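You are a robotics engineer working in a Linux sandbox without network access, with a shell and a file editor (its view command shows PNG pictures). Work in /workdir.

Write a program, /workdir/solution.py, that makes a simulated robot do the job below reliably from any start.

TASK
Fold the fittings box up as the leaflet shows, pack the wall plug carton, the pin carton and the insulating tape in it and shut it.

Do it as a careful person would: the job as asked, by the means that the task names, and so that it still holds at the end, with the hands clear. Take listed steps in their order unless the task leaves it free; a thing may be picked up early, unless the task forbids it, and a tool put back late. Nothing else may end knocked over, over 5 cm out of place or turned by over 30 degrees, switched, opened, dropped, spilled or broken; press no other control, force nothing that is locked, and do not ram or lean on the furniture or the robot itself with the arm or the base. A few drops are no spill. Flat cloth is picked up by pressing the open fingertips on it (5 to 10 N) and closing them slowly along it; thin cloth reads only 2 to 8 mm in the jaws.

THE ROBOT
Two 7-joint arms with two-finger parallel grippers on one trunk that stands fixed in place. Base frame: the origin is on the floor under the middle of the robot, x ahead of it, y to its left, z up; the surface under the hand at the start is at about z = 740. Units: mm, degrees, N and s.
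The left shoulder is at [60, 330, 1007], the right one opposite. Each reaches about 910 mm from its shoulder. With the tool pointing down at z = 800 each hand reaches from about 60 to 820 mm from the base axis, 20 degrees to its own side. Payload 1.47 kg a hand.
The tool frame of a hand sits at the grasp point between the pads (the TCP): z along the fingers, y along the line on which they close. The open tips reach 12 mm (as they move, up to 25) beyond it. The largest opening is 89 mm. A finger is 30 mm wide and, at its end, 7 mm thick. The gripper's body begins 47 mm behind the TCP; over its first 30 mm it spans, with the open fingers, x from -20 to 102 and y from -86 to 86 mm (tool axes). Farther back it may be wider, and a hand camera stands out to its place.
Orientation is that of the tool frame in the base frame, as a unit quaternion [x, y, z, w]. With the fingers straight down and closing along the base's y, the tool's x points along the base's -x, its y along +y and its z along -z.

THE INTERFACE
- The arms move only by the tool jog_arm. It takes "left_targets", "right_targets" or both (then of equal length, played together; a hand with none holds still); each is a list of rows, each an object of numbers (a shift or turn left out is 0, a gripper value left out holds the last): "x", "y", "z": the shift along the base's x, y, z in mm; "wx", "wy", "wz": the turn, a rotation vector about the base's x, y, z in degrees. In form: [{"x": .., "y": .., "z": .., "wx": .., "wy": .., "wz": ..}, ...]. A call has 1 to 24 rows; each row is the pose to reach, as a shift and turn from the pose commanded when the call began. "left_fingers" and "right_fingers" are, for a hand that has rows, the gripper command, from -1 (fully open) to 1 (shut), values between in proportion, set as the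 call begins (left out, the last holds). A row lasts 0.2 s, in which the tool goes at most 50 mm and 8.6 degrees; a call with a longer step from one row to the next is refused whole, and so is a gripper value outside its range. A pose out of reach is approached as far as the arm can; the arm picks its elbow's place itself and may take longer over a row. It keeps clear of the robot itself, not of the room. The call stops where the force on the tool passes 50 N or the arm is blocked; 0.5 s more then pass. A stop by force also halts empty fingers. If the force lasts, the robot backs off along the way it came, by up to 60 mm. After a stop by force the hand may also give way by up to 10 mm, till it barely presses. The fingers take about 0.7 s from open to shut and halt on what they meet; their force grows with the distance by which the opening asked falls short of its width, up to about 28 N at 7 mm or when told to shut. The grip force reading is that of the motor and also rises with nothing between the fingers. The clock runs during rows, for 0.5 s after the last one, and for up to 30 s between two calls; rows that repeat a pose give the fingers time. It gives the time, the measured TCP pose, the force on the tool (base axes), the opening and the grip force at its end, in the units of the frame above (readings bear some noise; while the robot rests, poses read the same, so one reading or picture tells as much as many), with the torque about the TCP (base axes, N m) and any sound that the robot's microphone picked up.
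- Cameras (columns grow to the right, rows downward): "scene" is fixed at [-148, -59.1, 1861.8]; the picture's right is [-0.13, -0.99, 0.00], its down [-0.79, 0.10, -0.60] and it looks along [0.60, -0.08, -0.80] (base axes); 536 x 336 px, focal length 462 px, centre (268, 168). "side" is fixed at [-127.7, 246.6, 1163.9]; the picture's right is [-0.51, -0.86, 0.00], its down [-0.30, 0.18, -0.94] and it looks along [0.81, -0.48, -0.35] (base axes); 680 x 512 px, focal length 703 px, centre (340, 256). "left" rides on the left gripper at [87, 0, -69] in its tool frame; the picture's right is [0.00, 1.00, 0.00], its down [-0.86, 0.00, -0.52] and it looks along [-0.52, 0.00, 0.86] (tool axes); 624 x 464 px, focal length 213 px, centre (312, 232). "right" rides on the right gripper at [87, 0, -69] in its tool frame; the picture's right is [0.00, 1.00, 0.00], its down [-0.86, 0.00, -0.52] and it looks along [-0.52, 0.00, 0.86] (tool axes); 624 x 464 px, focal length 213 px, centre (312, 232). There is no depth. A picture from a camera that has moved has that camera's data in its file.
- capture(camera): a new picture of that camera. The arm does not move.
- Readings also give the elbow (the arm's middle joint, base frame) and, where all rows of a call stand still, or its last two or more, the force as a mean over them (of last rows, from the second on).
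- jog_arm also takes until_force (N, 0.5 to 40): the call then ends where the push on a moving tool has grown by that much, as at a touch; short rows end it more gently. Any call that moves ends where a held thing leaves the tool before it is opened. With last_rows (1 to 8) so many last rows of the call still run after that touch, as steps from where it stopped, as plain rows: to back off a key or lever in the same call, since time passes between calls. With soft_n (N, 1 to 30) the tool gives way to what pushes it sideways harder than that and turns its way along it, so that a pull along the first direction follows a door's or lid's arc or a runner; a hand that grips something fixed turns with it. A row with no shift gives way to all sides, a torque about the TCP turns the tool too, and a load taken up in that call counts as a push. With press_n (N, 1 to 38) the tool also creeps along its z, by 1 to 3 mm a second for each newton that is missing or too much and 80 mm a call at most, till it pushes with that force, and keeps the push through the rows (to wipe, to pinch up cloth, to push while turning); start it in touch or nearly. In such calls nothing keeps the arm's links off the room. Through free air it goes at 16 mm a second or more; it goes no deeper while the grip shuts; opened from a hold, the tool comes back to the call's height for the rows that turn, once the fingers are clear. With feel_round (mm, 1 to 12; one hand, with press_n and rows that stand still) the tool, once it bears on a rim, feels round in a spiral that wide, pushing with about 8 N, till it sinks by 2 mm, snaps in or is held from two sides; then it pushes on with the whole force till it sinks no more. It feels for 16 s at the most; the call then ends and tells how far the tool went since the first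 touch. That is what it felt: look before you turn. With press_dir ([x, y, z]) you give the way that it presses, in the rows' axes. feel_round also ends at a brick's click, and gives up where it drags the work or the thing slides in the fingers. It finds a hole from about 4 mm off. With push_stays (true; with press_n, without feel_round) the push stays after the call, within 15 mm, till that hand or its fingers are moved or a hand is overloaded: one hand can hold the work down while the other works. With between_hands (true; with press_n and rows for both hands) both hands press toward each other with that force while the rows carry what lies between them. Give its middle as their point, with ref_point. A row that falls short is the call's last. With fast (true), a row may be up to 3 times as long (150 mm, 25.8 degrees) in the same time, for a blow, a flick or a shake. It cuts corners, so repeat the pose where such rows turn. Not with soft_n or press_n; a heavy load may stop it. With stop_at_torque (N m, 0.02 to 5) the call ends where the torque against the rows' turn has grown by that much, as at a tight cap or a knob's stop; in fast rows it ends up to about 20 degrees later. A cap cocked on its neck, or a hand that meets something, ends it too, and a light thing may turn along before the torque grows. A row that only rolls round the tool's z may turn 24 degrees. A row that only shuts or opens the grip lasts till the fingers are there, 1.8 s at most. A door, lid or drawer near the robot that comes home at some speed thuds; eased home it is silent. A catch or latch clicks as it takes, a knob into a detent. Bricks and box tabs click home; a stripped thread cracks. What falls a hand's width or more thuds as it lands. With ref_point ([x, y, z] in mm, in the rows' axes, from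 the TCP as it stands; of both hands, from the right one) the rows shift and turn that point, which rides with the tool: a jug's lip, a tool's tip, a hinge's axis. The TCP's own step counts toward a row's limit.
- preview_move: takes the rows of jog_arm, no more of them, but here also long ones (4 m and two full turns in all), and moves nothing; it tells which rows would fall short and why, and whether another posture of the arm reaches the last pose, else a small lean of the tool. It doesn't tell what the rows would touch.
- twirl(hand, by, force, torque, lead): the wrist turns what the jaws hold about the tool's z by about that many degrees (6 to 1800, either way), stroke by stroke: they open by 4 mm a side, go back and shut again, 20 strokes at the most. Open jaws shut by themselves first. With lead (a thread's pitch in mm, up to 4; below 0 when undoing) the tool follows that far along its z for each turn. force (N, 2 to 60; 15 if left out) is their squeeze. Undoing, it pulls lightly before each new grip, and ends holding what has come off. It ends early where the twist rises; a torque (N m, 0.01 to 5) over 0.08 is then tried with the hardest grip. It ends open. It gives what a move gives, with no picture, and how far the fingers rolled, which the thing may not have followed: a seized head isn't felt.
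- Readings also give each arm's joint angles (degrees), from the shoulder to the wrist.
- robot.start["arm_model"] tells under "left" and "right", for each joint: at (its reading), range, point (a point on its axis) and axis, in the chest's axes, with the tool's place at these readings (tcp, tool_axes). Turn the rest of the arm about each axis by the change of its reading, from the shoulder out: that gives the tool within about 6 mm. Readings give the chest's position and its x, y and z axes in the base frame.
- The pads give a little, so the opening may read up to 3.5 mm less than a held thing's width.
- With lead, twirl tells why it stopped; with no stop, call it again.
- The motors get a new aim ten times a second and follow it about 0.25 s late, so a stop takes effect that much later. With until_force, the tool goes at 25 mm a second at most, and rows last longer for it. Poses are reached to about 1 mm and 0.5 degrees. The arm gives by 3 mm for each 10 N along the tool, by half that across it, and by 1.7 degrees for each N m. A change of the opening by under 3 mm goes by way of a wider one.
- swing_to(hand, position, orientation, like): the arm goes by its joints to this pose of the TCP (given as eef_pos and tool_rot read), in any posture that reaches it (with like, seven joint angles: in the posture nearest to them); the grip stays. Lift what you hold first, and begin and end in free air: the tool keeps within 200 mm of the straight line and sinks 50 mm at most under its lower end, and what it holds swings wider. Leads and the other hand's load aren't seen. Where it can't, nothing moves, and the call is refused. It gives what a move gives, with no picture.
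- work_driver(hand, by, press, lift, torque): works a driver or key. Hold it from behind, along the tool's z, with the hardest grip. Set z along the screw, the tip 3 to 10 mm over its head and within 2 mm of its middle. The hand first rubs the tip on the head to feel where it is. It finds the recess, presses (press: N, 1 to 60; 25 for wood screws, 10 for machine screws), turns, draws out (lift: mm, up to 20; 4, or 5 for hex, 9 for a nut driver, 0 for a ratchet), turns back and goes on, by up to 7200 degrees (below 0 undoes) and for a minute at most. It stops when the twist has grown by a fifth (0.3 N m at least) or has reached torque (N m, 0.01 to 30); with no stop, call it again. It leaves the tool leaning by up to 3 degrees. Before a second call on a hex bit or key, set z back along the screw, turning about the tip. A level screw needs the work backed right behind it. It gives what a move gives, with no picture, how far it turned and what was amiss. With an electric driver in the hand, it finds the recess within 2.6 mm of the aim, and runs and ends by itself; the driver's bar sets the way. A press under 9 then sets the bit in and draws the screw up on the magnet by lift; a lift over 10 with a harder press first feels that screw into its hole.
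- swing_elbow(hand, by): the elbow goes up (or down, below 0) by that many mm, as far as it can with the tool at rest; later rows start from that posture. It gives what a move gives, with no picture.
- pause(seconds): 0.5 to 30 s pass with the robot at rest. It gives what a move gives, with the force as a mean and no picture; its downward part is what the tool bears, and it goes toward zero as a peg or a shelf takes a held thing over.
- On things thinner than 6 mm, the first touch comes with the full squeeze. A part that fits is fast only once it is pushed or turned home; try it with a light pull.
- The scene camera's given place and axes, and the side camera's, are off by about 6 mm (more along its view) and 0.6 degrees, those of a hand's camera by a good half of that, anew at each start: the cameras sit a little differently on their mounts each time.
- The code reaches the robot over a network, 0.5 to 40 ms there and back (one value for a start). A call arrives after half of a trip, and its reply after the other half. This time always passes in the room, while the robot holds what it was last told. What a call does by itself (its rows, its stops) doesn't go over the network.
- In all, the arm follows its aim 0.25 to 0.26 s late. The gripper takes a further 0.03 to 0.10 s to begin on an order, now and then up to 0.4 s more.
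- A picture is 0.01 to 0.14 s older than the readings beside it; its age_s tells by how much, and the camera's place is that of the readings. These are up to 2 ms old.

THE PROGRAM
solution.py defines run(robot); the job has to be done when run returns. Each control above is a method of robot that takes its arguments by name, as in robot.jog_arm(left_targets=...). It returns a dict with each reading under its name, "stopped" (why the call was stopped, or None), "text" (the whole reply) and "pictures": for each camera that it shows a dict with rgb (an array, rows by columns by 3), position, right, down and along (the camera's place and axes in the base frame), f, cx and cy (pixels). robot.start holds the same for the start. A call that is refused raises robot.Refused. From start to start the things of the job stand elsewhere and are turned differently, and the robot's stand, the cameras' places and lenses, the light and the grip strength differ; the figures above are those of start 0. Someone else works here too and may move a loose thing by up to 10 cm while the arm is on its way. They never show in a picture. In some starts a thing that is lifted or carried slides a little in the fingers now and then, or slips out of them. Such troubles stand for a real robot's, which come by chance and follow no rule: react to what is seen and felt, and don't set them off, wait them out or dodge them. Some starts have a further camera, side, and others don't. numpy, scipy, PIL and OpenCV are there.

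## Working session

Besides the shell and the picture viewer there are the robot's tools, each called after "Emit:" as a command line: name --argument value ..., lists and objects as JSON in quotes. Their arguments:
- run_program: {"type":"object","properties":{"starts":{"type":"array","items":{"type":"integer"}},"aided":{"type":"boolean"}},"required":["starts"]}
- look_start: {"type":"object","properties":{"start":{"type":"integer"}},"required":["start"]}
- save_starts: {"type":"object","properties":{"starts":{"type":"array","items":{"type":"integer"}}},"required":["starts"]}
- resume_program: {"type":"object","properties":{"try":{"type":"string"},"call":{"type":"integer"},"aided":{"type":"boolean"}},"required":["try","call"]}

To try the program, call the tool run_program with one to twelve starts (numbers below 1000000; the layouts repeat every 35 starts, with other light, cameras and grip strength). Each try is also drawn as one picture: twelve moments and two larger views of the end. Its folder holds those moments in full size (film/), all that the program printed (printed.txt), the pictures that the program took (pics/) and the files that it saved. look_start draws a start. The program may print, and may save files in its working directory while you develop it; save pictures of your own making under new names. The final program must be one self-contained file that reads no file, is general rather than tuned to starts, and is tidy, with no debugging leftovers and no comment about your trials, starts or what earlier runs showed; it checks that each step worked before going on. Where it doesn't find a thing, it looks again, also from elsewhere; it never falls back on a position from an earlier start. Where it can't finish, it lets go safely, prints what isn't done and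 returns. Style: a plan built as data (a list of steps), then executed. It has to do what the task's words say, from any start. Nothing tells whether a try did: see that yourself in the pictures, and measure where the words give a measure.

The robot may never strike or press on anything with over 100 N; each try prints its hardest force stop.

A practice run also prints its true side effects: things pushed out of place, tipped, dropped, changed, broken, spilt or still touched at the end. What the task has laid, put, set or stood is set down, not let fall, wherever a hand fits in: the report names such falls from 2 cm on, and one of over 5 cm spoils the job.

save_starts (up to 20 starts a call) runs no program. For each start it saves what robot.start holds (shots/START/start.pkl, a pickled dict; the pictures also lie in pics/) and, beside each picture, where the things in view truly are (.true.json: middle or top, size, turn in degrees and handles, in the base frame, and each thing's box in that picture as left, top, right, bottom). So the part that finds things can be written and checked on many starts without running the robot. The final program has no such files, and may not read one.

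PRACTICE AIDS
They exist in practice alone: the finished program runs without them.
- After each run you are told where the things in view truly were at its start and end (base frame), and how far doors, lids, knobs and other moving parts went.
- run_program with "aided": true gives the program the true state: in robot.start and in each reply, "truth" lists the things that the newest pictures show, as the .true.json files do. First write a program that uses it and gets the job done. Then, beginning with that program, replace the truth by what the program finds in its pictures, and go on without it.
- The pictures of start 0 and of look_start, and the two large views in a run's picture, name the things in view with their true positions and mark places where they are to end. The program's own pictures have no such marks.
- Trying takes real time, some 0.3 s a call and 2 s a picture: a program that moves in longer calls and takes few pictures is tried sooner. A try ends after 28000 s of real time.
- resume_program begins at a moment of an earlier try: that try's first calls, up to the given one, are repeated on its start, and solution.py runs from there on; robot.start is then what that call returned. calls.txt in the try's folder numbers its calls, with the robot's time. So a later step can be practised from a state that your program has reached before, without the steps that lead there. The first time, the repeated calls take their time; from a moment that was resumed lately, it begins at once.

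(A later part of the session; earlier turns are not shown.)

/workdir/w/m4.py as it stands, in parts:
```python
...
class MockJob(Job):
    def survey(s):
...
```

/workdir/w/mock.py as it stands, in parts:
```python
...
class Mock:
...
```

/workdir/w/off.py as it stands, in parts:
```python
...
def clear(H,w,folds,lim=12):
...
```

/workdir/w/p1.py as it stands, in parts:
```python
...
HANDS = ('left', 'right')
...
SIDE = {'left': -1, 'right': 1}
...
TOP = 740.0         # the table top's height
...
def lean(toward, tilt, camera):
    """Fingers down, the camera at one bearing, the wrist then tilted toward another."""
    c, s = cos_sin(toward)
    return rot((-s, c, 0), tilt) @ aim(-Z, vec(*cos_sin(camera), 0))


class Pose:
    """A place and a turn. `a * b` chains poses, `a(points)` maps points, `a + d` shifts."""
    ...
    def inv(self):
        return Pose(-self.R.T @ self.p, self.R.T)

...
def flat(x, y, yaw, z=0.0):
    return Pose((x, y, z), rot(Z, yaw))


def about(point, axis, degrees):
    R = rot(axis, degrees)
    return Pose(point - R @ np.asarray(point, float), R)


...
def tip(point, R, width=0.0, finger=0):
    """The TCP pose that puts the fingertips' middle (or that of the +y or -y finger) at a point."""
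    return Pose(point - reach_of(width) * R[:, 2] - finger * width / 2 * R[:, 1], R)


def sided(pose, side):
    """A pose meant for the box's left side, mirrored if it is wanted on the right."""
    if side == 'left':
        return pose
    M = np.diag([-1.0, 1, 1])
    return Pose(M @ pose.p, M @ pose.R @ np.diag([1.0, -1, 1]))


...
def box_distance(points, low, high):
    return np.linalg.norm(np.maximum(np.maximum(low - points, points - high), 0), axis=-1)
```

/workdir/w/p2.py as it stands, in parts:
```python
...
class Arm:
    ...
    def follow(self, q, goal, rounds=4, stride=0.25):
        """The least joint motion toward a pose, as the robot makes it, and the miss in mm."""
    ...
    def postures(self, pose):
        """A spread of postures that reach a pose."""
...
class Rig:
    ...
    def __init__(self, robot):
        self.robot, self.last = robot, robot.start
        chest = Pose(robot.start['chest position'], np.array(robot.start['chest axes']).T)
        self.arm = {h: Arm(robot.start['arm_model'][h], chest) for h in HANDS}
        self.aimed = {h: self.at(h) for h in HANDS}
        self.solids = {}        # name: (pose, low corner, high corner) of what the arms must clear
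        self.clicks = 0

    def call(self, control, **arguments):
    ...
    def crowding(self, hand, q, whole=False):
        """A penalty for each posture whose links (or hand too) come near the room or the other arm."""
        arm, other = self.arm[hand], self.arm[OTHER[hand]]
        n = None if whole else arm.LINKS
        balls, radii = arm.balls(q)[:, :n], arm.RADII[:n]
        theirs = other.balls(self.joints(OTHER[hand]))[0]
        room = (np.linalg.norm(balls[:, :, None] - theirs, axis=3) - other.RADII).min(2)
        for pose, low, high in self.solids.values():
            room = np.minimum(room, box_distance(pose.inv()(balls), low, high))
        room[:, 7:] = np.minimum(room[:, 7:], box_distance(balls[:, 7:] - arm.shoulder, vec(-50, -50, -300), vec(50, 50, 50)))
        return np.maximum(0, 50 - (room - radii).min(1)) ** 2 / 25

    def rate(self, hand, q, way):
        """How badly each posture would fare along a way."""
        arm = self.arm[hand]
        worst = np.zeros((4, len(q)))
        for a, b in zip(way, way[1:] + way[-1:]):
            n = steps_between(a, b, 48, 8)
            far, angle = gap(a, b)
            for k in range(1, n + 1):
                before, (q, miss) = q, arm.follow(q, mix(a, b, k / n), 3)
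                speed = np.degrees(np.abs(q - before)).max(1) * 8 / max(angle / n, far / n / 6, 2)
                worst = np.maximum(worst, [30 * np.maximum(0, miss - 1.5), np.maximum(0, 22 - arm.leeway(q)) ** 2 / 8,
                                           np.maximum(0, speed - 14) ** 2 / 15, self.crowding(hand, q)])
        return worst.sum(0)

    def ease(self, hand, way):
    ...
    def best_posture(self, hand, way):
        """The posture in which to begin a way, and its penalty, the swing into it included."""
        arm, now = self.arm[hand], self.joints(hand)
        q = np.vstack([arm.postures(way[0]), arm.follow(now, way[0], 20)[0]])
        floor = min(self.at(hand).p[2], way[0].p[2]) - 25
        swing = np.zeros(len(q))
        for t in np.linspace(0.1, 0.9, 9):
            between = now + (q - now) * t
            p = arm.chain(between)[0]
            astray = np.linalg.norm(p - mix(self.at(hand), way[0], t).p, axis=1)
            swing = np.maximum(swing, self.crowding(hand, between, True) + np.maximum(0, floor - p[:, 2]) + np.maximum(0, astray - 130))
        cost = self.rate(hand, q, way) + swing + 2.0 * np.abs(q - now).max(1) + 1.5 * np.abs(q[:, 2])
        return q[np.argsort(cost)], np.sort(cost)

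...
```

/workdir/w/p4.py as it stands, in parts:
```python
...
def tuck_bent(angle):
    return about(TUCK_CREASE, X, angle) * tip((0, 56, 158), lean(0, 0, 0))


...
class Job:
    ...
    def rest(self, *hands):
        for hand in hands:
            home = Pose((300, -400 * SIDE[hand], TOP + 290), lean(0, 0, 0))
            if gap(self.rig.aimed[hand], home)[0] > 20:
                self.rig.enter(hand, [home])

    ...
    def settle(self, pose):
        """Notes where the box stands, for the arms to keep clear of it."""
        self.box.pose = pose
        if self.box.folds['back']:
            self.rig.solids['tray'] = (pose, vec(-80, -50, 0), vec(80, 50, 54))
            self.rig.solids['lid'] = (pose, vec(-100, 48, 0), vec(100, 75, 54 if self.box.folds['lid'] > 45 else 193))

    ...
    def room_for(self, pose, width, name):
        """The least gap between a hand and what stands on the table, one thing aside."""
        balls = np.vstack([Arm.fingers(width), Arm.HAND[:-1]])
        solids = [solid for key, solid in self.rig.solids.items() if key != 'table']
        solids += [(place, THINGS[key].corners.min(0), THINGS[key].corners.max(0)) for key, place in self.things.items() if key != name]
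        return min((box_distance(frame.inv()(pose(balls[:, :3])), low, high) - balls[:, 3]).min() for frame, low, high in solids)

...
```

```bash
    def pinch(self, hand, thickness=2):
        self.rig.grip(hand, 0)
        if not self.holds_card(hand, thickness):
            raise Failed(f'the {hand} hand missed the card')

    def grip_floor(self):
        """The right hand pinches the floor and the front wall together, while the left one watches."""
        rig = self.rig
        for _ in range(3):
            self.rest('right')
            rig.enter('left', [self.lookout('left', self.box.pose(-20, 40, 0), distance=350, tilt=35)])
            rig.grip('left', 0)
            way = self.floor_way(self.box.pose, self.edge)
            rig.enter('right', way)
            rig.grip('right', 26)
            self.see(['left'], others=0.5)
            off = self.edge.inv() * self.box.pose
            if abs(off.p[0]) < 35 and abs(off.p[1] - 18) < 8 and abs(off.yaw) < 8:
                way = self.floor_way(self.box.pose, self.edge)
                rig.go('right', way[1])
                rig.go('right', way[2], step=15)
                self.pinch('right')
                return
            self.slide_to_edge()
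        raise Failed('the blank does not stay at the edge')

    def fold_back_wall(self):
        """Bends the back wall far past upright against the table's edge, so that it stays up."""
        rig = self.rig
        there, push, back = edge_ways(self.edge)
        for _ in range(2):
            try:
                rig.go('right', there, step=25)
                for pose in push:
                    rig.go('right', pose, step=8)
                    if np.linalg.norm(rig.force('right')) > 10:
                        break
                rig.wait(5)
            finally:
                rig.move({'right': push[0]}, step=10)
                rig.go('right', back, step=15)
            self.box = Box(self.edge * flat(0, 20, 0), {'back': 76})
            if self.see(['left'], back=15)['back'] > 64:
                return
        raise Failed('the back wall does not stay up')

    def raise_front_wall(self):
        """The right hand takes the front wall alone, turns it upright and keeps hold of it."""
        way = front_way(self.box.pose, self.folding)
        self.rig.grip('right', 16)
        self.rig.go('right', way[0], step=15)
        self.pinch('right')
        self.rig.enter('left', self.ears_way(self.folding, 'left', 130))
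        self.rig.go('right', way[1:])
        self.box.folds.update(front=88, back=71)
        self.settle(self.folding)
        if not self.holds_card('right'):
            raise Failed('the front wall slipped out')

    @staticmethod
    def ears_way(place, hand, height=0):
        way = [SIDE_VIEW + vec(-height / 2, 0, height)] + EARS_WAY + (NUDGE[:4] if hand == 'left' else [])
        return [place * pose for pose in for_side(way, hand)]

    def fold_ears(self, hand):
        """Folds both ears of a side in. On the left the back wall is then nudged forward."""
        rig, ears = self.rig, {f'{hand} back ear': ear_ways(True), f'{hand} front ear': ear_ways(False)}
        if hand == 'right':
            rig.enter(hand, self.ears_way(self.box.pose, hand, 40))
        rig.go(hand, self.on_box(SIDE_VIEW, hand), 0)
        self.see(back=8)
        for _ in range(3):
            for name, (there, out) in ears.items():
                rig.go(hand, self.on_box(there, hand), step=20)
                rig.wait(4)
                rig.go(hand, self.on_box(out, hand), step=20)
                self.box.folds[name] = 94
            if hand == 'left':
                rig.go(hand, self.on_box(NUDGE), step=25)
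                self.box.folds['back'] = 77
            rig.go(hand, self.on_box(SIDE_VIEW, hand))
            self.see(back=8)
            ears = {name: way for name, way in ears.items() if self.eyes.crease(self.views, self.box, name, (94, 50, 25, 0)) < 90}
            if not ears:
                return
        raise Failed(f'the {hand} ears do not stay in')

    def hold_ears(self):
        """The left hand pinches the tips of both left ears, which holds the front and the back wall upright."""
        rig = self.rig
        rig.enter('left', self.on_box(PINCH_WAY))
        rig.go('left', self.on_box(EARS_GRIP + 50 * Z), 24)
        rig.go('left', self.on_box(EARS_GRIP), step=20)
        self.pinch('left')
        rig.go('left', self.on_box([ears_pitched(angle) for angle in (0, 10, 20, 30, 38)]), turn=4)
        rig.let_go('right', 25)
        rig.go('right', rig.aimed['right'] + 110 * Z)
        rig.go('left', rig.aimed['left'] + 3 * Z)
        rig.go('right', rig.aimed['right'] + self.box.pose.R @ vec(80, -60, 40))
        self.box.folds.update({'back': 88, 'left back ear': 90, 'left front ear': 90})
        if not self.holds_card('left'):
            raise Failed('the ears slipped out')

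    def roll_wall(self, hand):
        """Lifts a side flap, rolls it over the ears and presses the ridge till its tabs click home."""
        rig, holder = self.rig, OTHER[hand]

        def go(*way, width=None, **options):
            rig.go(hand, self.on_box(way, hand), width, **options)

        ahead = [self.closing * sided(WALL_GRIP, hand)] if hand == 'right' else []
        rig.enter(hand, self.on_box(ROLL_WAY, hand) + ahead)
        rig.grip(hand, 0)
        self.see()
        held, clicks = rig.aimed[holder], rig.clicks
        tilt = about(vec(-81 * SIDE[hand], 0, 0), Y, -9 * SIDE[hand])
        rig.both({holder: self.box.pose * tilt * self.box.pose.inv() * held, hand: self.on_box(under_flap(-215, 12, 52), hand)}, turn=4)
        go(under_flap(-176, 12, 52), step=20)
        rig.both({holder: held, hand: self.on_box(under_flap(-168, 28, 52), hand)}, turn=4)
        go(under_flap(-150, 50, 50), under_flap(-128, 66, 45), step=15)
        go(under_flap(-122, 66, 45, 40), width=40)
        go(under_flap(-90, 66, 45, 40), step=15)
        go(outside_wall(-84.5, 33, 45, 40), step=15)
        go(outside_wall(-83, 28, 30, 40), outside_wall(-83, 22, 15, 40), outside_wall(-83, 14, 0, 40), step=10, turn=5)
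        for across in (-78, -80, -76):
            go(outside_wall(-82.5, 12, 0, 20), width=20)
            rig.grip(hand, 20)
            go(outside_wall(-82, 12, 0, 7), width=0)
            rig.grip(hand, 0)
            rig.grip(hand, 20)
            go(outside_wall(-88, 70, 0, 20))
            go(outside_wall(across, 62, 0, 0), width=0)
            go(outside_wall(across, 46, 0, 0), step=5)
            go(outside_wall(across, 66, 0, 0))
            if rig.clicks > clicks:
                self.box.folds.update({f'{hand} {name}': 90 for name in ('outer', 'ridge', 'inner')})
                return
            go(outside_wall(-88, 66, 0, 40), width=40)
            go(outside_wall(-88, 14, 0, 40), step=15)
        raise Failed(f'the {hand} wall does not lock')

    def grip_wall(self):
        self.rig.go('right', self.on_box(WALL_GRIP + 45 * Z, 'right'), 24)
        self.rig.go('right', self.on_box(WALL_GRIP, 'right'), step=20)
        self.pinch('right', 6.5)

    def hold_wall(self):
        """The right hand takes the box over by its finished wall."""
        self.grip_wall()
        self.rig.let_go('left', 24)
        self.rig.go('left', [self.rig.aimed['left'] + self.box.pose.R @ shift for shift in (vec(0, 0, 110), vec(-80, -30, 140))])
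        self.box.folds.update(front=86, back=86)

    def leave(self, hand):
        """Takes a hand up and off to its own side of the box."""
        local = self.box.pose.inv() * self.rig.aimed[hand]
        height = max(local.p[2], 110)
        self.rig.go(hand, self.on_box([raised(local, height), Pose((230 * SIDE[hand], min(local.p[1], -10), max(height, 190)), local.R)]))

    def set_tray(self):
        """Slides the tray, held by its right wall, to where it is packed and shut, and lets go of it."""
        self.leave('left')
        self.rig.go('right', self.closing * self.box.pose.inv() * self.rig.aimed['right'], step=20)
        self.settle(self.closing)
        self.rig.let_go('right', 18)
        self.leave('right')
        self.see()

    # ---- packing and shutting

    def route_into_box(self, name, grasp):
        """A thing's poses on its way round the open lid and down into its place."""
        box, thing = self.box.pose, THINGS[name]
        end = Pose(box(thing.slot), box.R @ UPRIGHT @ grasp.R.T)
        u, v = box.inv()(self.things[name].p)[:2]
        corners = [(np.copysign(max(abs(u), 220), u), v), (np.copysign(220, u), -10)] if v > -10 else [(u, v)]
        route = [Pose(box(*corner, 72), end.R) for corner in corners + [thing.slot[:2]]]
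        route[0] = mix(Pose(route[0].p, self.things[name].R), route[0], 1 / len(corners))
        return route + [end + 20 * Z, end]

    def pack(self, name):
        """Sets a thing down in the tray, after fetching it nearer if an upright hand cannot take it."""
        rig, thing = self.rig, THINGS[name]
        for _ in range(7):
            if self.in_box(self.things[name].p):
                del self.things[name]
                return
            self.rest(OTHER[self.nearer(self.things[name].p)])
            options = [(cost + rig.ease(hand, [place * grasp for place in [self.things[name]] + self.route_into_box(name, grasp)]), hand, grasp, width)
                       for cost, hand, grasp, width in self.grasps(name, self.things[name], True)]
            cost, hand, grasp, width = min(options, key=lambda option: option[0], default=(math.inf, None, None, None))
            if cost > 80:
                self.park(name, [(self.box.pose, TRAY_AREA), (self.things[name], [((0, 0), (0, 0))])])
                continue
            self.rest(OTHER[hand])
            if self.carry(name, hand, grasp, width, lambda: self.route_into_box(name, grasp), 8):
                rig.go(hand, self.on_box(Pose((0, -15, 190), UPRIGHT)), 60)
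                self.see([hand])
                seen = self.eyes.thing(self.views, thing, TOP + thing.slot[2], self.in_box)
                self.leave(hand)
                if not seen:
                    self.find(name)
        raise Failed(f'the {name} could not be packed')

    def fold_wing(self, hand):
        """One hand pinches the upright lid while the other pushes a wing round, far past square."""
        rig, holder, name = self.rig, OTHER[hand], f'{hand} wing'
        rig.enter(holder, self.on_box([LID_GRIP + 110 * Z, LID_GRIP], holder) + (self.on_box(TUCK_WAY[::3]) if holder == 'right' else []))
        rig.grip(holder, 60)
        rig.enter(hand, self.on_box(WING_OUT[-1:] + WING_IN[::2], hand))
        rig.grip(hand, 0)
        self.see()
        rig.go(holder, self.on_box(LID_GRIP + 90 * Z, holder))
        rig.go(holder, self.on_box(LID_GRIP, holder), step=25)
        self.pinch(holder)
        for _ in range(3):
            rig.go(hand, self.on_box(WING_IN, hand), step=20)
            rig.wait(4)
            rig.go(hand, self.on_box(WING_OUT, hand), step=20)
            self.box.folds[name] = 96
            self.see()
            if self.eyes.crease(self.views, self.box, name, (96, 60, 30, 0)) > 90:
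                break
        else:
            raise Failed(f'the {name} does not stay in')
        if holder == 'left':
            rig.let_go(holder, 30)
            rig.go(holder, [rig.aimed[holder] + self.box.pose.R @ shift for shift in (vec(0, 0, 100), vec(-200, -30, 100))])
            rig.go(hand, rig.aimed[hand] + 40 * Z)

    def fold_tuck(self):
        """The left fingers go behind the box as a stop; the right ones bend the tuck over."""
        rig = self.rig
        rig.enter('left', self.on_box(BACKSTOP))
        rig.go('left', self.on_box(BACKSTOP[:-1]), 0)
        rig.go('left', self.on_box(BACKSTOP[-1]), step=10)
        rig.let_go('right', 16)
        rig.go('right', self.on_box(TUCK_WAY[0]))
        self.pinch('right')
        rig.go('right', self.on_box(TUCK_WAY[1:]))
        rig.wait(4)
        rig.go('right', self.on_box([tuck_bent(85), tuck_bent(62)]))
        rig.let_go('right', 20)
        off = rig.aimed['right'] * Pose((0, 0, -55))
        rig.go('right', [off, off + self.box.pose.R @ vec(0, -25, 60)])
        self.box.folds['tuck'] = 61

    def shut_lid(self):
        """One fingertip draws the lid down with the tuck curled in; the other pushes it home."""
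        rig, above = self.rig, SWING_LID[0] + 90 * Z
        rig.enter('right', self.on_box([above] + SWING_LID[::5] + PUSH_LID[-1:]))
        rig.grip('right', 36)
        for _ in range(3):
            rig.go('right', self.on_box(SWING_LID[0] + 50 * Z))
            rig.go('right', self.on_box(SWING_LID), step=10)
            rig.go('right', self.on_box(PUSH_LID), step=10, turn=4)
            rig.wait(4)
            rig.go('right', rig.aimed['right'] + 80 * Z, step=15)
            rig.go('right', self.on_box(above))
            self.box.folds.update(lid=93, tuck=85)
            self.see()
            if self.eyes.crease(self.views, self.box, 'lid', (93, 70, 55, 40, 20)) > 90:
                return
        raise Failed('the lid does not stay shut')

    def clear_hands(self):
        self.rig.go('left', self.on_box(BACKSTOP[-2::-1]), step=25)
        self.rest(*HANDS)

    def give_up(self):
        """Sets down what the hands hold, opens them a little and draws them back."""
        rig = self.rig
        for hand in HANDS:
            rig.aimed[hand] = rig.at(hand)
            holding = rig.last[hand + '_gripper_force'] > 5
            if holding and rig.width(hand) > 25:
                rig.move({hand: Pose((*rig.aimed[hand].p[:2], TOP + 25), rig.aimed[hand].R)}, step=8, until_force=3)
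            if holding:
                rig.let_go(hand, min(rig.width(hand) + 16, WIDE))
            if rig.aimed[hand].p[2] < TOP + 230:
                back = rig.aimed[hand] * Pose((0, 0, -90))
                rig.move({hand: [back, raised(back, TOP + 250)]}, step=20)


PLAN = [
    ('find the box and the things', Job.survey),
    ('choose where to work', Job.choose_places),
    ('make room', Job.make_room),
    ('slide the blank to the edge', Job.slide_to_edge),
    ('grip the blank', Job.grip_floor),
    ('fold the back wall up', Job.fold_back_wall),
    ('fold the front wall up', Job.raise_front_wall),
    ('fold the left ears in', Job.fold_ears, 'left'),
    ('hold the walls by the left ears', Job.hold_ears),
    ('fold the right ears in', Job.fold_ears, 'right'),
    ('roll the right wall', Job.roll_wall, 'right'),
    ('hold the right wall', Job.hold_wall),
    ('roll the left wall', Job.roll_wall, 'left'),
    ('set the tray down', Job.set_tray),
    ('pack the wall plug carton', Job.pack, 'wall plug carton'),
    ('pack the pin carton', Job.pack, 'pin carton'),
    ('pack the insulating tape', Job.pack, 'insulating tape'),
    ('fold the right wing in', Job.fold_wing, 'right'),
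    ('fold the left wing in', Job.fold_wing, 'left'),
    ('fold the tuck', Job.fold_tuck),
    ('shut the lid', Job.shut_lid),
    ('take the hands away', Job.clear_hands),
]


def run(robot):
    job = Job(robot)
    for done, (title, step, *arguments) in enumerate(PLAN):
        try:
            step(job, *arguments)
        except (Failed, robot.Refused) as trouble:
            print(f'Could not {title}: {trouble}.')
            print('Not done:', '; '.join(entry[0] for entry in PLAN[done:]))
            job.give_up()
            return
    print('The box is folded, packed and shut.')
E
python3 - <<'E'
s=open('/workdir/w/p3.py').read()
s=s.replace("def fit(self, views, box, spread, calibrate=False):","def fit(self, views, box, spread, calibrate=False, fixed=False):")
s=s.replace("slack = np.r_[20, 20, 8, [","slack = np.r_[[0.1] * 3 if fixed else (20, 20, 8), [")
open('/workdir/w/p3.py','w').write(s)
E
cat > m4.py <<'E'
# kinematic mock of the whole job with perfect sight
import sys,time,builtins
exec(open('/workdir/w/mock.py').read())
for _f in ('p3','p4'): exec(open(f'/workdir/w/{_f}.py').read())
class MockJob(Job):
    def survey(s):
        st=load(s.n); V=[s.eyes.view(h,st['pictures'][h]) for h in HANDS]; s.box=Box(s.eyes.blank(V).pose); s.note_room(V); s.M.T=s.table
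        l=s.table.inv()(s.rig.solids['leaflet'][0].p)
        if l[0]>170: s.eyes.stand=lambda *a:vec(140,395); s.note_room(V)
        for k in THINGS: t=truth(s.n)[k]; s.things[k]=flat(*t['centre'][:2],t['yaw'],TOP)
        s.rest('left')
        for hand in ('right','left'):
            for how in ((-65,310),(65,240)): s.rig.enter(hand,[s.lookout(hand,s.box.pose(0,40,0),*how)])
            s.rest(hand)
        s.eyes.view=lambda *a:None; s.eyes.crease=lambda v,b,n,a:a[0]
        s.eyes.thing=lambda v,th,z,w:s.things[[k for k in THINGS if THINGS[k] is th][0]]
    def see(s,hands=HANDS,**k):
        if s.step=='slide_to_edge':
            s.k=getattr(s,'k',0)+1
            if s.k>1: s.box.pose=s.edge*flat(0,18,0)
        s.rig.clicks+=0; s.settle(s.box.pose); return s.box.folds
    def holds_card(s,*a): return True
    def park(s,name,areas):
        a=s.things[name]; super().park(name,areas); print('     park',name,*[np.round(s.table.inv()(p.p)[:2]) for p in (a,s.things[name])])
    def carry(s,name,hand,grasp,width,route,play):
        s.rig.hold=width; r=super().carry(name,hand,grasp,width,route,play); s.rig.hold=None
        tilt=math.degrees(math.acos(-grasp.R[2,2]))
        if tilt>1 or VERB: print('     carry',name,hand,round(tilt),round(grasp.yaw),width)
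        return r
class MockRig(Rig):
    hold=None
    def width(s,h): return max(s.hold or 0,super().width(h))
    def call(s,c,**a): s.clicks+=1; return super().call(c,**a)
    def best_posture(s,h,way):
        q,c=super().best_posture(h,way)
        if c[0]>60: print('     posture',h,np.round(np.degrees(q[0])),'cost',round(c[0]))
        return q,c
def report(s,tag):
    lim={'arms':15,'leaf':20,'wall':25,'tab':10,'base':10,'reach':12,'dq':-40,'swingz':20}
    bad={k:round(v) for k,v in s.worst.items() if v<lim.get(k,lim.get(k[1:],8))}; s.reset()
    if bad or VERB: print(f'  {tag:28s} t={s.t:.0f}',bad,*[np.round(np.degrees(s.q[h])).astype(int) for h in HANDS])
VERB='-v' in sys.argv; Rig0=Rig; Rig=MockRig
for n in [int(a) for a in sys.argv[1:] if a!='-v']:
    M=Mock(n); j=MockJob(M); j.n=n; j.M=M; t0=time.time()
    for title,f,*a in PLAN:
        j.step=f.__name__; t1=time.time()
        try: getattr(j,f.__name__)(*a)
        except Failed as e: print('  FAILED',title,e); report(M,title); break
        if j.step=='choose_places': print('start',n,'W',j.folding.p[:2],round(j.folding.yaw),'C',j.closing.p[:2],round(j.closing.yaw),'edge',round(j.table.inv()(j.edge.p)[0]),f'{time.time()-t1:.0f}s')
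        report(M,title)
    print(f'  total sim {M.t:.0f} cpu {time.time()-t0:.0f}',flush=True)
E
OMP_NUM_THREADS=1 python3 m4.py 27 -v
```

```text
  find the box and the things  t=21 {'rbase': -6} [ 15 -51 -21 144 -16  85   3] [-19 -46   2 144   1  82 -18]
start 27 W [450. -60.] -80 C [450. -60.] -70 edge 340 12s
  choose where to work         t=21 {} [ 15 -51 -21 144 -16  85   3] [-19 -46   2 144   1  82 -18]
     carry wall plug carton left 42 0 44
     park wall plug carton [119. 269.] [ 80. 480.]
  make room                    t=37 {} [  4  -6  -2 137  56  16 -70] [-19 -46   2 144   1  82 -18]
  slide the blank to the edge  t=50 {'lbase': -6, 'rbase': -6} [-19 -46   2 144   1  82 -18] [ 76   4 -61 111   3  68 149]
  grip the blank               t=64 {'lbase': -6} [ 41 -21   8 143   6  23  -5] [ -64   56   30  137   94   66 -100]
  fold the back wall up        t=81 {} [ 41 -21   8 143   6  23  -5] [ -73   61   38  137   90   57 -100]
  fold the front wall up       t=91 {} [  6 -23 -13 145  52  64 158] [-28  52  73 116 130 -48 -32]
  fold the left ears in        t=120 {} [ 14  -3  -6 148  76  48 136] [-28  52  73 116 130 -48 -32]
     posture left [ -50.  -35.  100.  142.   -2.   15. -110.] cost 137
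  hold the walls by the left ears t=132 {'arms': 9} [-114  -24  154  124   18   36 -143] [-62  45 103 122 145 -65 -43]
     posture right [-32.  17.  19. 116.  41.  76. 137.] cost 97
  fold the right ears in       t=158 {} [-114  -24  154  124   18   36 -143] [-32  20  21 119  42  70 135]
     posture right [ 36.  34. -60. 117.  65.  97. 116.] cost 89
  roll the right wall          t=178 {'arms': 11} [-114  -24  154  124   18   36 -143] [101  35 -79 129  45  53 163]
  hold the right wall          t=183 {} [-110    9  147  135   -6   53 -129] [ 94  38 -70 130  51  48 160]
     posture left [ -98.   81.   82.  155.  -59.   33. -134.] cost 67
  roll the left wall           t=203 {'arms': 11} [-29  51  80 118 -58  65 -92] [ 94  38 -70 130  51  48 160]
  set the tray down            t=209 {} [ -72   54  112  135  -50   78 -104] [ 90  26 -91 121  29  63 144]
     posture left [ -46.   61.   93.   80.  -62.   98. -166.] cost 84
     carry wall plug carton left 0 180 44
  pack the wall plug carton    t=232 {'lleaf': 7} [-68  64 116 140 -54  85 -83] [ 53 -70 -38 141 -36 101  30]
     carry pin carton right 55 0 36
     park pin carton [582. 308.] [480. 120.]
     posture right [-24.  38.  49.  73. -28.  82.  -6.] cost 66
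     carry pin carton right 0 0 36
  pack the pin carton          t=272 {} [-142   60  147  142  -29   93   19] [ -75   50   99  119  -51   78 -156]
     carry insulating tape left 0 -60 52
  pack the insulating tape     t=295 {} [-75  52 118 141 -46  76 -90] [-142   60  147  142  -29   93   19]
  fold the right wing in       t=321 {} [-42 -38  56 130  32  76 109] [-70  86 105  99 -26  85 -71]
  fold the left wing in        t=343 {} [  34  -40  -20  163   71   33 -107] [-98 -25 123 111  25  58  83]
  FAILED fold the tuck the right arm fell short by 82 mm and 58 degrees
  fold the tuck                t=355 {'rdq': -69, 'rMISS': -220, 'rJ7': 2, 'rJ3': 1} [  9  37  12 114  85  54 123] [-144   10  174  143  -90   10  173]
  total sim 355 cpu 18
```

```bash
cd /workdir/w; cat > m5.py <<'E'
import sys; sys.argv=sys.argv[:1]
exec(open('m4.py').read())
M=Mock(27); j=MockJob(M); j.n=27; j.M=M; j.survey(); g=j.rig
def tb(angle,phi): return about(TUCK_CREASE, X, angle) * tip((0, 56, 158+phi/5), lean(0, phi, 0))
for C in ((450,-60,-70),(480,-90,-80),(510,-60,-90),(540,-30,-90),(540,-30,-60),(450,200,-50)):
  C=flat(*C,TOP)
  for phi in (0,20,35,45):
    way=[C*sided(LID_GRIP,'right')]+[C*tb(a,phi) for a in (0,25,50,78,105)]
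    q=g.arm['right'].postures(way[0])
    if not len(q): continue
    c=g.rate('right',q,way); i=c.argmin(); q1=q[i:i+1]
    for p in way[1:]: q1=g.arm['right'].follow(q1,p,12,.1)[0]
    print(C.p[:2],round(C.yaw),phi,round(c[i]),(c<15).sum(),len(c),np.degrees(q[i]).round(),np.degrees(q1[0]).round())
F={'front':85,'back':86,'lid':4,**{f'{s} {k}':90 for s in HANDS for k in('front ear','back ear','outer','top','inner','wing')}}
exec(open('model.py').read())
for phi in (20,35,45):
  for a in (0,60,105): print(phi,a,{k:v for k,v in clear(tb(a,phi),2,dict(F,tuck=a),8).items() if k!='fin/tuck'})
E
OMP_NUM_THREADS=1 python3 m5.py
```

```text
[450. -60.] -70 0 6 3 56 [-21.  26.  58. 110. -26.  58. 118.] [-80. -87. 135. 138.  60. -79. 143.]
[450. -60.] -70 20 44 0 56 [-96. -27. 119. 110.  28.  59.  81.] [-31.  90.  47. 140. -54. -85.  23.]
[450. -60.] -70 35 0 30 56 [-23.  28.  61. 110. -28.  59. 120.] [-40.  84.  44. 138. -70. -66.  38.]
[450. -60.] -70 45 0 35 56 [-87. -41. 104. 109.  44.  67.  71.] [-123.  -42.  134.  147.  142.  120.  -78.]
[480. -90.] -80 0 4 2 60 [-103.  -28.  120.  109.   28.   59.   86.] [-86. -84. 137. 134.  64. -76. 135.]
[480. -90.] -80 20 77 0 60 [ -1.  63.  68.  62. 124. -85. -46.] [-88. -51. 133. 153. 210.  98. -59.]
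[480. -90.] -80 35 0 26 60 [-23.  25.  54. 109. -24.  58. 122.] [-42.  85.  45. 139. -62. -72.  32.]
[480. -90.] -80 45 0 36 60 [ 148.  -34. -112.  108.  -36.   63.  129.] [ 134.  -81. -137.  134.  -75.  -62.   46.]
[510. -60.] -90 0 249 0 43 [-106.  -36.  121.  100.   34.   64.   94.] [-76. -94. 129. 121.  84. -52. 118.]
[510. -60.] -90 20 328 0 43 [-10.  28.  42. 101. -21.  59. 130.] [  31.   63.    4.  124.   11. -112.   82.]
[510. -60.] -90 35 43 0 43 [ 20.  22.   7. 102.  -3.  57. 118.] [   6.   30.   13.  148.  161.   97. -104.]
[510. -60.] -90 45 0 19 43 [-10.  28.  42. 101. -21.  59. 130.] [-44.  91.  52. 135. -58. -62.  25.]
[540. -30.] -90 0 357 0 46 [-112.  -43.  124.   88.   37.   69.   95.] [-81. -95. 127. 110.  86. -51. 110.]
[540. -30.] -90 20 309 0 46 [  6.  32.  27.  89. -16.  62. 127.] [ 60.  69. -25. 118.  32. -96. 108.]
[540. -30.] -90 35 64 0 46 [ 38.  30. -13.  90.   8.  61. 113.] [ 32.  32.  -6. 141. 172.  95. -95.]
[540. -30.] -90 45 2 13 46 [ 38.  30. -13.  90.   8.  61. 113.] [ 17.  31.   1. 139. 152.  91. -96.]
[540. -30.] -60 0 377 0 45 [19. 34. 14. 83. -9. 63. 95.] [  55.   69.  -24.  115.   20. -101.  113.]
[540. -30.] -60 20 7 10 45 [ 54.  38. -33.  83.  21.  66.  77.] [ 36.  37. -16. 135. 155. 100. -82.]
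[540. -30.] -60 35 0 26 45 [-109.  -54.  114.   81.   49.   77.   64.] [-131.  -46.  143.  129.  146.  110.  -71.]
[540. -30.] -60 45 0 26 45 [-109.  -54.  114.   81.   49.   77.   64.] [-140.  -47.  146.  121.  131.  111.  -72.]
[450. 200.] -50 0 1311 0 43 [-117.  -66.  138.   34.   38.   88.   91.] [-109.  -74.  165.   91.   29.  -85.   95.]
[450. 200.] -50 20 109 0 43 [ 60.  64. -29.  35.  26.  85.  94.] [ 67.  44. -18. 119. 177.  87. -81.]
[450. 200.] -50 35 2 11 43 [ 61.  64. -32.  35.  29.  86.  93.] [ 48.  43.  -8. 115. 149.  86. -83.]
[450. 200.] -50 45 1 17 43 [ 60.  64. -29.  35.  26.  85.  94.] [ 34.  45.   3. 109. 130.  82. -82.]
20 0 {'link/tuck': 1}
20 60 {'fin/lid': 5, 'link/tuck': 0}
20 105 {'fin/lid': 2, 'link/tuck': 1}
35 0 {'fin/lid': 8, 'link/tuck': 0}
35 60 {'fin/lid': 5, 'link/tuck': 0}
35 105 {'fin/lid': 2, 'link/tuck': 1}
45 0 {'fin/lid': 8, 'link/tuck': 0}
45 60 {'fin/lid': 5, 'link/tuck': 0}
45 105 {'fin/lid': 2, 'link/tuck': 1, 'body/right wing': 0}
```

```bash
cd /workdir/w; python3 - <<'E'
s=open('p4.py').read()
s=s.replace("tip((0, 56, 158), lean(0, 0, 0))","tip((-12, 56, 165), lean(0, 40, 0))")
s=s.replace("Pose((300, -400 * SIDE[hand], TOP + 290)","Pose((390, -410 * SIDE[hand], TOP + 290)")
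s=s.replace("self.rig.solids['tray']","self.rig.card['tray']").replace("self.rig.solids['lid']","self.rig.card['lid']")
s=s.replace("if key != 'table']\n","if key != 'table'] + list(self.rig.card.values())\n")
open('p4.py','w').write(s)
s=open('p2.py').read()
s=s.replace("        self.clicks = 0\n","        self.card = {}          # the same for the box, which they may pass more closely\n        self.clicks = 0\n")
s=s.replace("""        for pose, low, high in self.solids.values():
            room = np.minimum(room, box_distance(pose.inv()(balls), low, high))
""","""        for solids, allowance in ((self.solids, 0), (self.card, 15)):
            for pose, low, high in solids.values():
                room = np.minimum(room, box_distance(pose.inv()(balls), low, high) + allowance)
""")
s=s.replace("""        return worst.sum(0)
""","""        return worst.sum(0) + askew
""")
s=s.replace("""        worst = np.zeros((4, len(q)))
""","""        worst = np.zeros((4, len(q)))
        askew = 12 * np.abs(q[:, 1] * np.sin(q[:, 2])) + 8 * (np.abs(q[:, 2]) > 2) + 20 * np.maximum(0, -0.6 - q[:, 1] * np.cos(q[:, 2]))
""")
s=s.replace(" + 2.0 * np.abs(q - now).max(1) + 1.5 * np.abs(q[:, 2])"," + 2 * np.abs(q - now).max(1)")
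open('p2.py','w').write(s)
E
export OMP_NUM_THREADS=1; python3 m4.py 27 21 -v > /tmp/a.txt & python3 m4.py 13 4 26 7 > /tmp/b.txt; wait; cat /tmp/a.txt /tmp/b.txt | cut -c1-150
```

```text
  find the box and the things  t=21 {} [ -8 -27  -5 132  -2  75 -11] [ -8 -27  -5 132  -2  75 -12]
start 27 W [450. -30.] -80 C [450. -30.] -70 edge 320 33s
  choose where to work         t=21 {} [ -8 -27  -5 132  -2  75 -11] [ -8 -27  -5 132  -2  75 -12]
     carry wall plug carton left 42 0 44
     park wall plug carton [119. 269.] [ 80. 480.]
     carry insulating tape left 0 -150 52
     park insulating tape [ 42. 387.] [140. 360.]
  make room                    t=51 {'lleaf': 9} [  15   18    3   90   -1   71 -149] [ -8 -27  -5 132  -2  75 -12]
  slide the blank to the edge  t=65 {} [ -8 -27  -5 132  -2  75 -11] [ 16   0   2 113   0  67 -27]
  grip the blank               t=79 {} [ 45 -25   3 146   3  24  -2] [ -64   56   30  140   95   66 -103]
  fold the back wall up        t=96 {} [ 45 -25   3 146   3  24  -2] [ -72   61   37  140   91   58 -103]
  fold the front wall up       t=106 {} [  6 -22 -17 144  48  67 156] [-17  45  61 111 143 -43 -40]
  fold the left ears in        t=134 {} [ 13  -4 -12 149  72  51 135] [-17  45  61 111 143 -43 -40]
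     posture left [ -47.  -34.   96.  147.   -1.   12. -113.] cost 89
  hold the walls by the left ears t=146 {'arms': 15} [-116  -22  153  128   17   34 -145] [-58  30  93 118 161 -58 -56]
     posture right [-16.  15.   5. 118.  46.  76. 136.] cost 104
  fold the right ears in       t=172 {} [-116  -22  153  128   17   34 -145] [-15  18   8 120  48  70 133]
     posture right [ 37.  30. -57. 119.  64.  92. 119.] cost 71
  roll the right wall          t=193 {'rJ7': 4} [-116  -22  153  128   17   34 -145] [ 98  30 -72 127  39  50 171]
  hold the right wall          t=198 {'rJ7': 4} [-113   13  147  138   -9   53 -131] [ 91  35 -63 127  45  45 167]
  roll the left wall           t=218 {'rJ7': 8} [ -29   31   69  125  -38   50 -106] [ 91  34 -63 127  45  45 167]
  set the tray down            t=223 {} [ -90   39  119  139  -36   67 -118] [ 92  19 -87 121  22  61 153]
     posture left [ -46.   61.   93.   80.  -62.   98. -166.] cost 75
     carry wall plug carton left 0 180 44
  pack the wall plug carton    t=246 {'lleaf': 7} [-74  66 118 142 -54  87 -87] [ 16 -30 -23 132 -12  76  -2]
     carry pin carton right 55 0 36
     park pin carton [582. 308.] [480. 120.]
     carry pin carton right 0 0 36
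  pack the pin carton          t=287 {} [-156   32  150  132  -16   77    2] [ -73   37   94  120  -40   69 -161]
     carry insulating tape left 0 -150 52
  pack the insulating tape     t=309 {'lleaf': 13} [  -7  -29   31  147   17   60 -147] [-82 -48  48 130  34  87 -47]
  fold the right wing in       t=334 {} [ 36 -22 -12 134  -5  67 137] [ -12   18    1   98   51   98 -126]
  fold the left wing in        t=356 {} [   6  -38   -4  163   74   51 -112] [ 31  18   2 108  -1  55 104]
  fold the tuck                t=377 {} [  8  35   9 116  83  58 122] [ 10 -23  10 156 109  46 -22]
  shut the lid                 t=395 {} [  8  35   9 116  83  58 122] [-85 -34 104  95  34  78  83]
  take the hands away          t=404 {} [ -9 -27  -4 132  -2  75 -12] [ -8 -27  -5 132  -2  75 -12]
  total sim 404 cpu 41
  find the box and the things  t=21 {} [ -8 -27  -5 132  -2  75 -12] [ -8 -27  -5 132  -2  75 -12]
start 21 W [540. -30.] -90 C [540. -30.] -90 edge 240 8s
  choose where to work         t=21 {} [ -8 -27  -5 132  -2  75 -12] [ -8 -27  -5 132  -2  75 -12]
     carry insulating tape left 0 -150 52
     park insulating tape [126. 159.] [ 80. 160.]
  make room                    t=36 {} [ 5 22  3 85 -1 73 37] [ -8 -27  -5 132  -2  75 -12]
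  slide the blank to the edge  t=51 {} [ -8 -27  -5 132  -2  75 -12] [ 41  34   2  65  -1  80 -47]
     posture right [  78.   33.    5.  131.  -98.   91. -106.] cost 470
  FAILED grip the blank the right arm finds no way to its work
  grip the blank               t=57 {'lbase': -61} [ 24 -62   0 166   0  41   0] [ -8 -27  -5 132  -2  75 -12]
  total sim 57 cpu 11
start 13 W [390. 240.] -60 C [390. 240.] -110 edge 300 51s
     park wall plug carton [ 69. 146.] [ 60. 420.]
  FAILED make room there is no room to put the insulating tape aside
  total sim 37 cpu 54
start 4 W [450. -30.] -80 C [450. -30.] -70 edge 320 38s
     park wall plug carton [ 88. 300.] [ 60. 440.]
     park insulating tape [ 81. 200.] [140. 360.]
  make room                    t=51 {'lleaf': 9} [ -15   21   38   91  -14   73 -122] [ -8 -27  -5 132  -2  75 -11]
     posture left [ -47.  -34.   96.  147.   -1.   12. -113.] cost 85
     posture right [-16.  15.   5. 118.  46.  76. 136.] cost 106
     posture right [ 37.  30. -57. 119.  64.  92. 119.] cost 71
  roll the right wall          t=193 {'rJ7': 4} [-116  -22  153  128   17   34 -145] [ 98  30 -72 127  39  50 171]
  hold the right wall          t=198 {'rJ7': 4} [-113   13  146  138   -9   53 -131] [ 91  35 -63 127  45  45 167]
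  roll the left wall           t=218 {'rJ7': 8} [ -29   31   69  125  -38   50 -106] [ 91  34 -63 127  45  45 167]
     carry pin carton right 55 120 60
     park pin carton [572. 352.] [460. 140.]
  pack the insulating tape     t=307 {'lleaf': 13} [ -14  -31   37  146   21   61 -151] [-82 -48  48 130  34  87 -47]
  total sim 402 cpu 46
start 26 W [480. -90.] -80 C [ 450. -120.] -80 edge 360 25s
  FAILED make room there is no room to put the wall plug carton aside
  total sim 21 cpu 26
start 7 W [450. -30.] -80 C [450. -30.] -70 edge 340 40s
     carry wall plug carton left 25 0 44
     park wall plug carton [161. 298.] [ 60. 440.]
     park insulating tape [ 38. 208.] [140. 360.]
  make room                    t=52 {'lleaf': 9} [  15   17    3   91   -1   71 -124] [ -8 -27  -5 132  -2  75 -12]
     posture right [ 37.  30. -57. 119.  64.  92. 119.] cost 73
  roll the right wall          t=195 {'rJ7': 4} [-102  -26  139  127   28   36 -153] [ 98  30 -72 127  39  50 171]
  hold the right wall          t=200 {'rJ7': 4} [ -94   17  128  137  -16   55 -125] [ 91  35 -63 127  45  45 167]
  roll the left wall           t=220 {'rJ7': 8} [ -29   31   69  125  -38   50 -106] [ 91  34 -63 127  45  45 167]
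     carry pin carton right 55 90 60
     park pin carton [558. 297.] [460. 140.]
     posture right [ 151.  -46. -113.   72.  -42.   87.  -55.] cost 81
  pack the insulating tape     t=308 {'lleaf': 13} [  -8  -29   32  146   18   60 -148] [ -8 -27  -5 132  -2  75 -12]
  total sim 404 cpu 49
```

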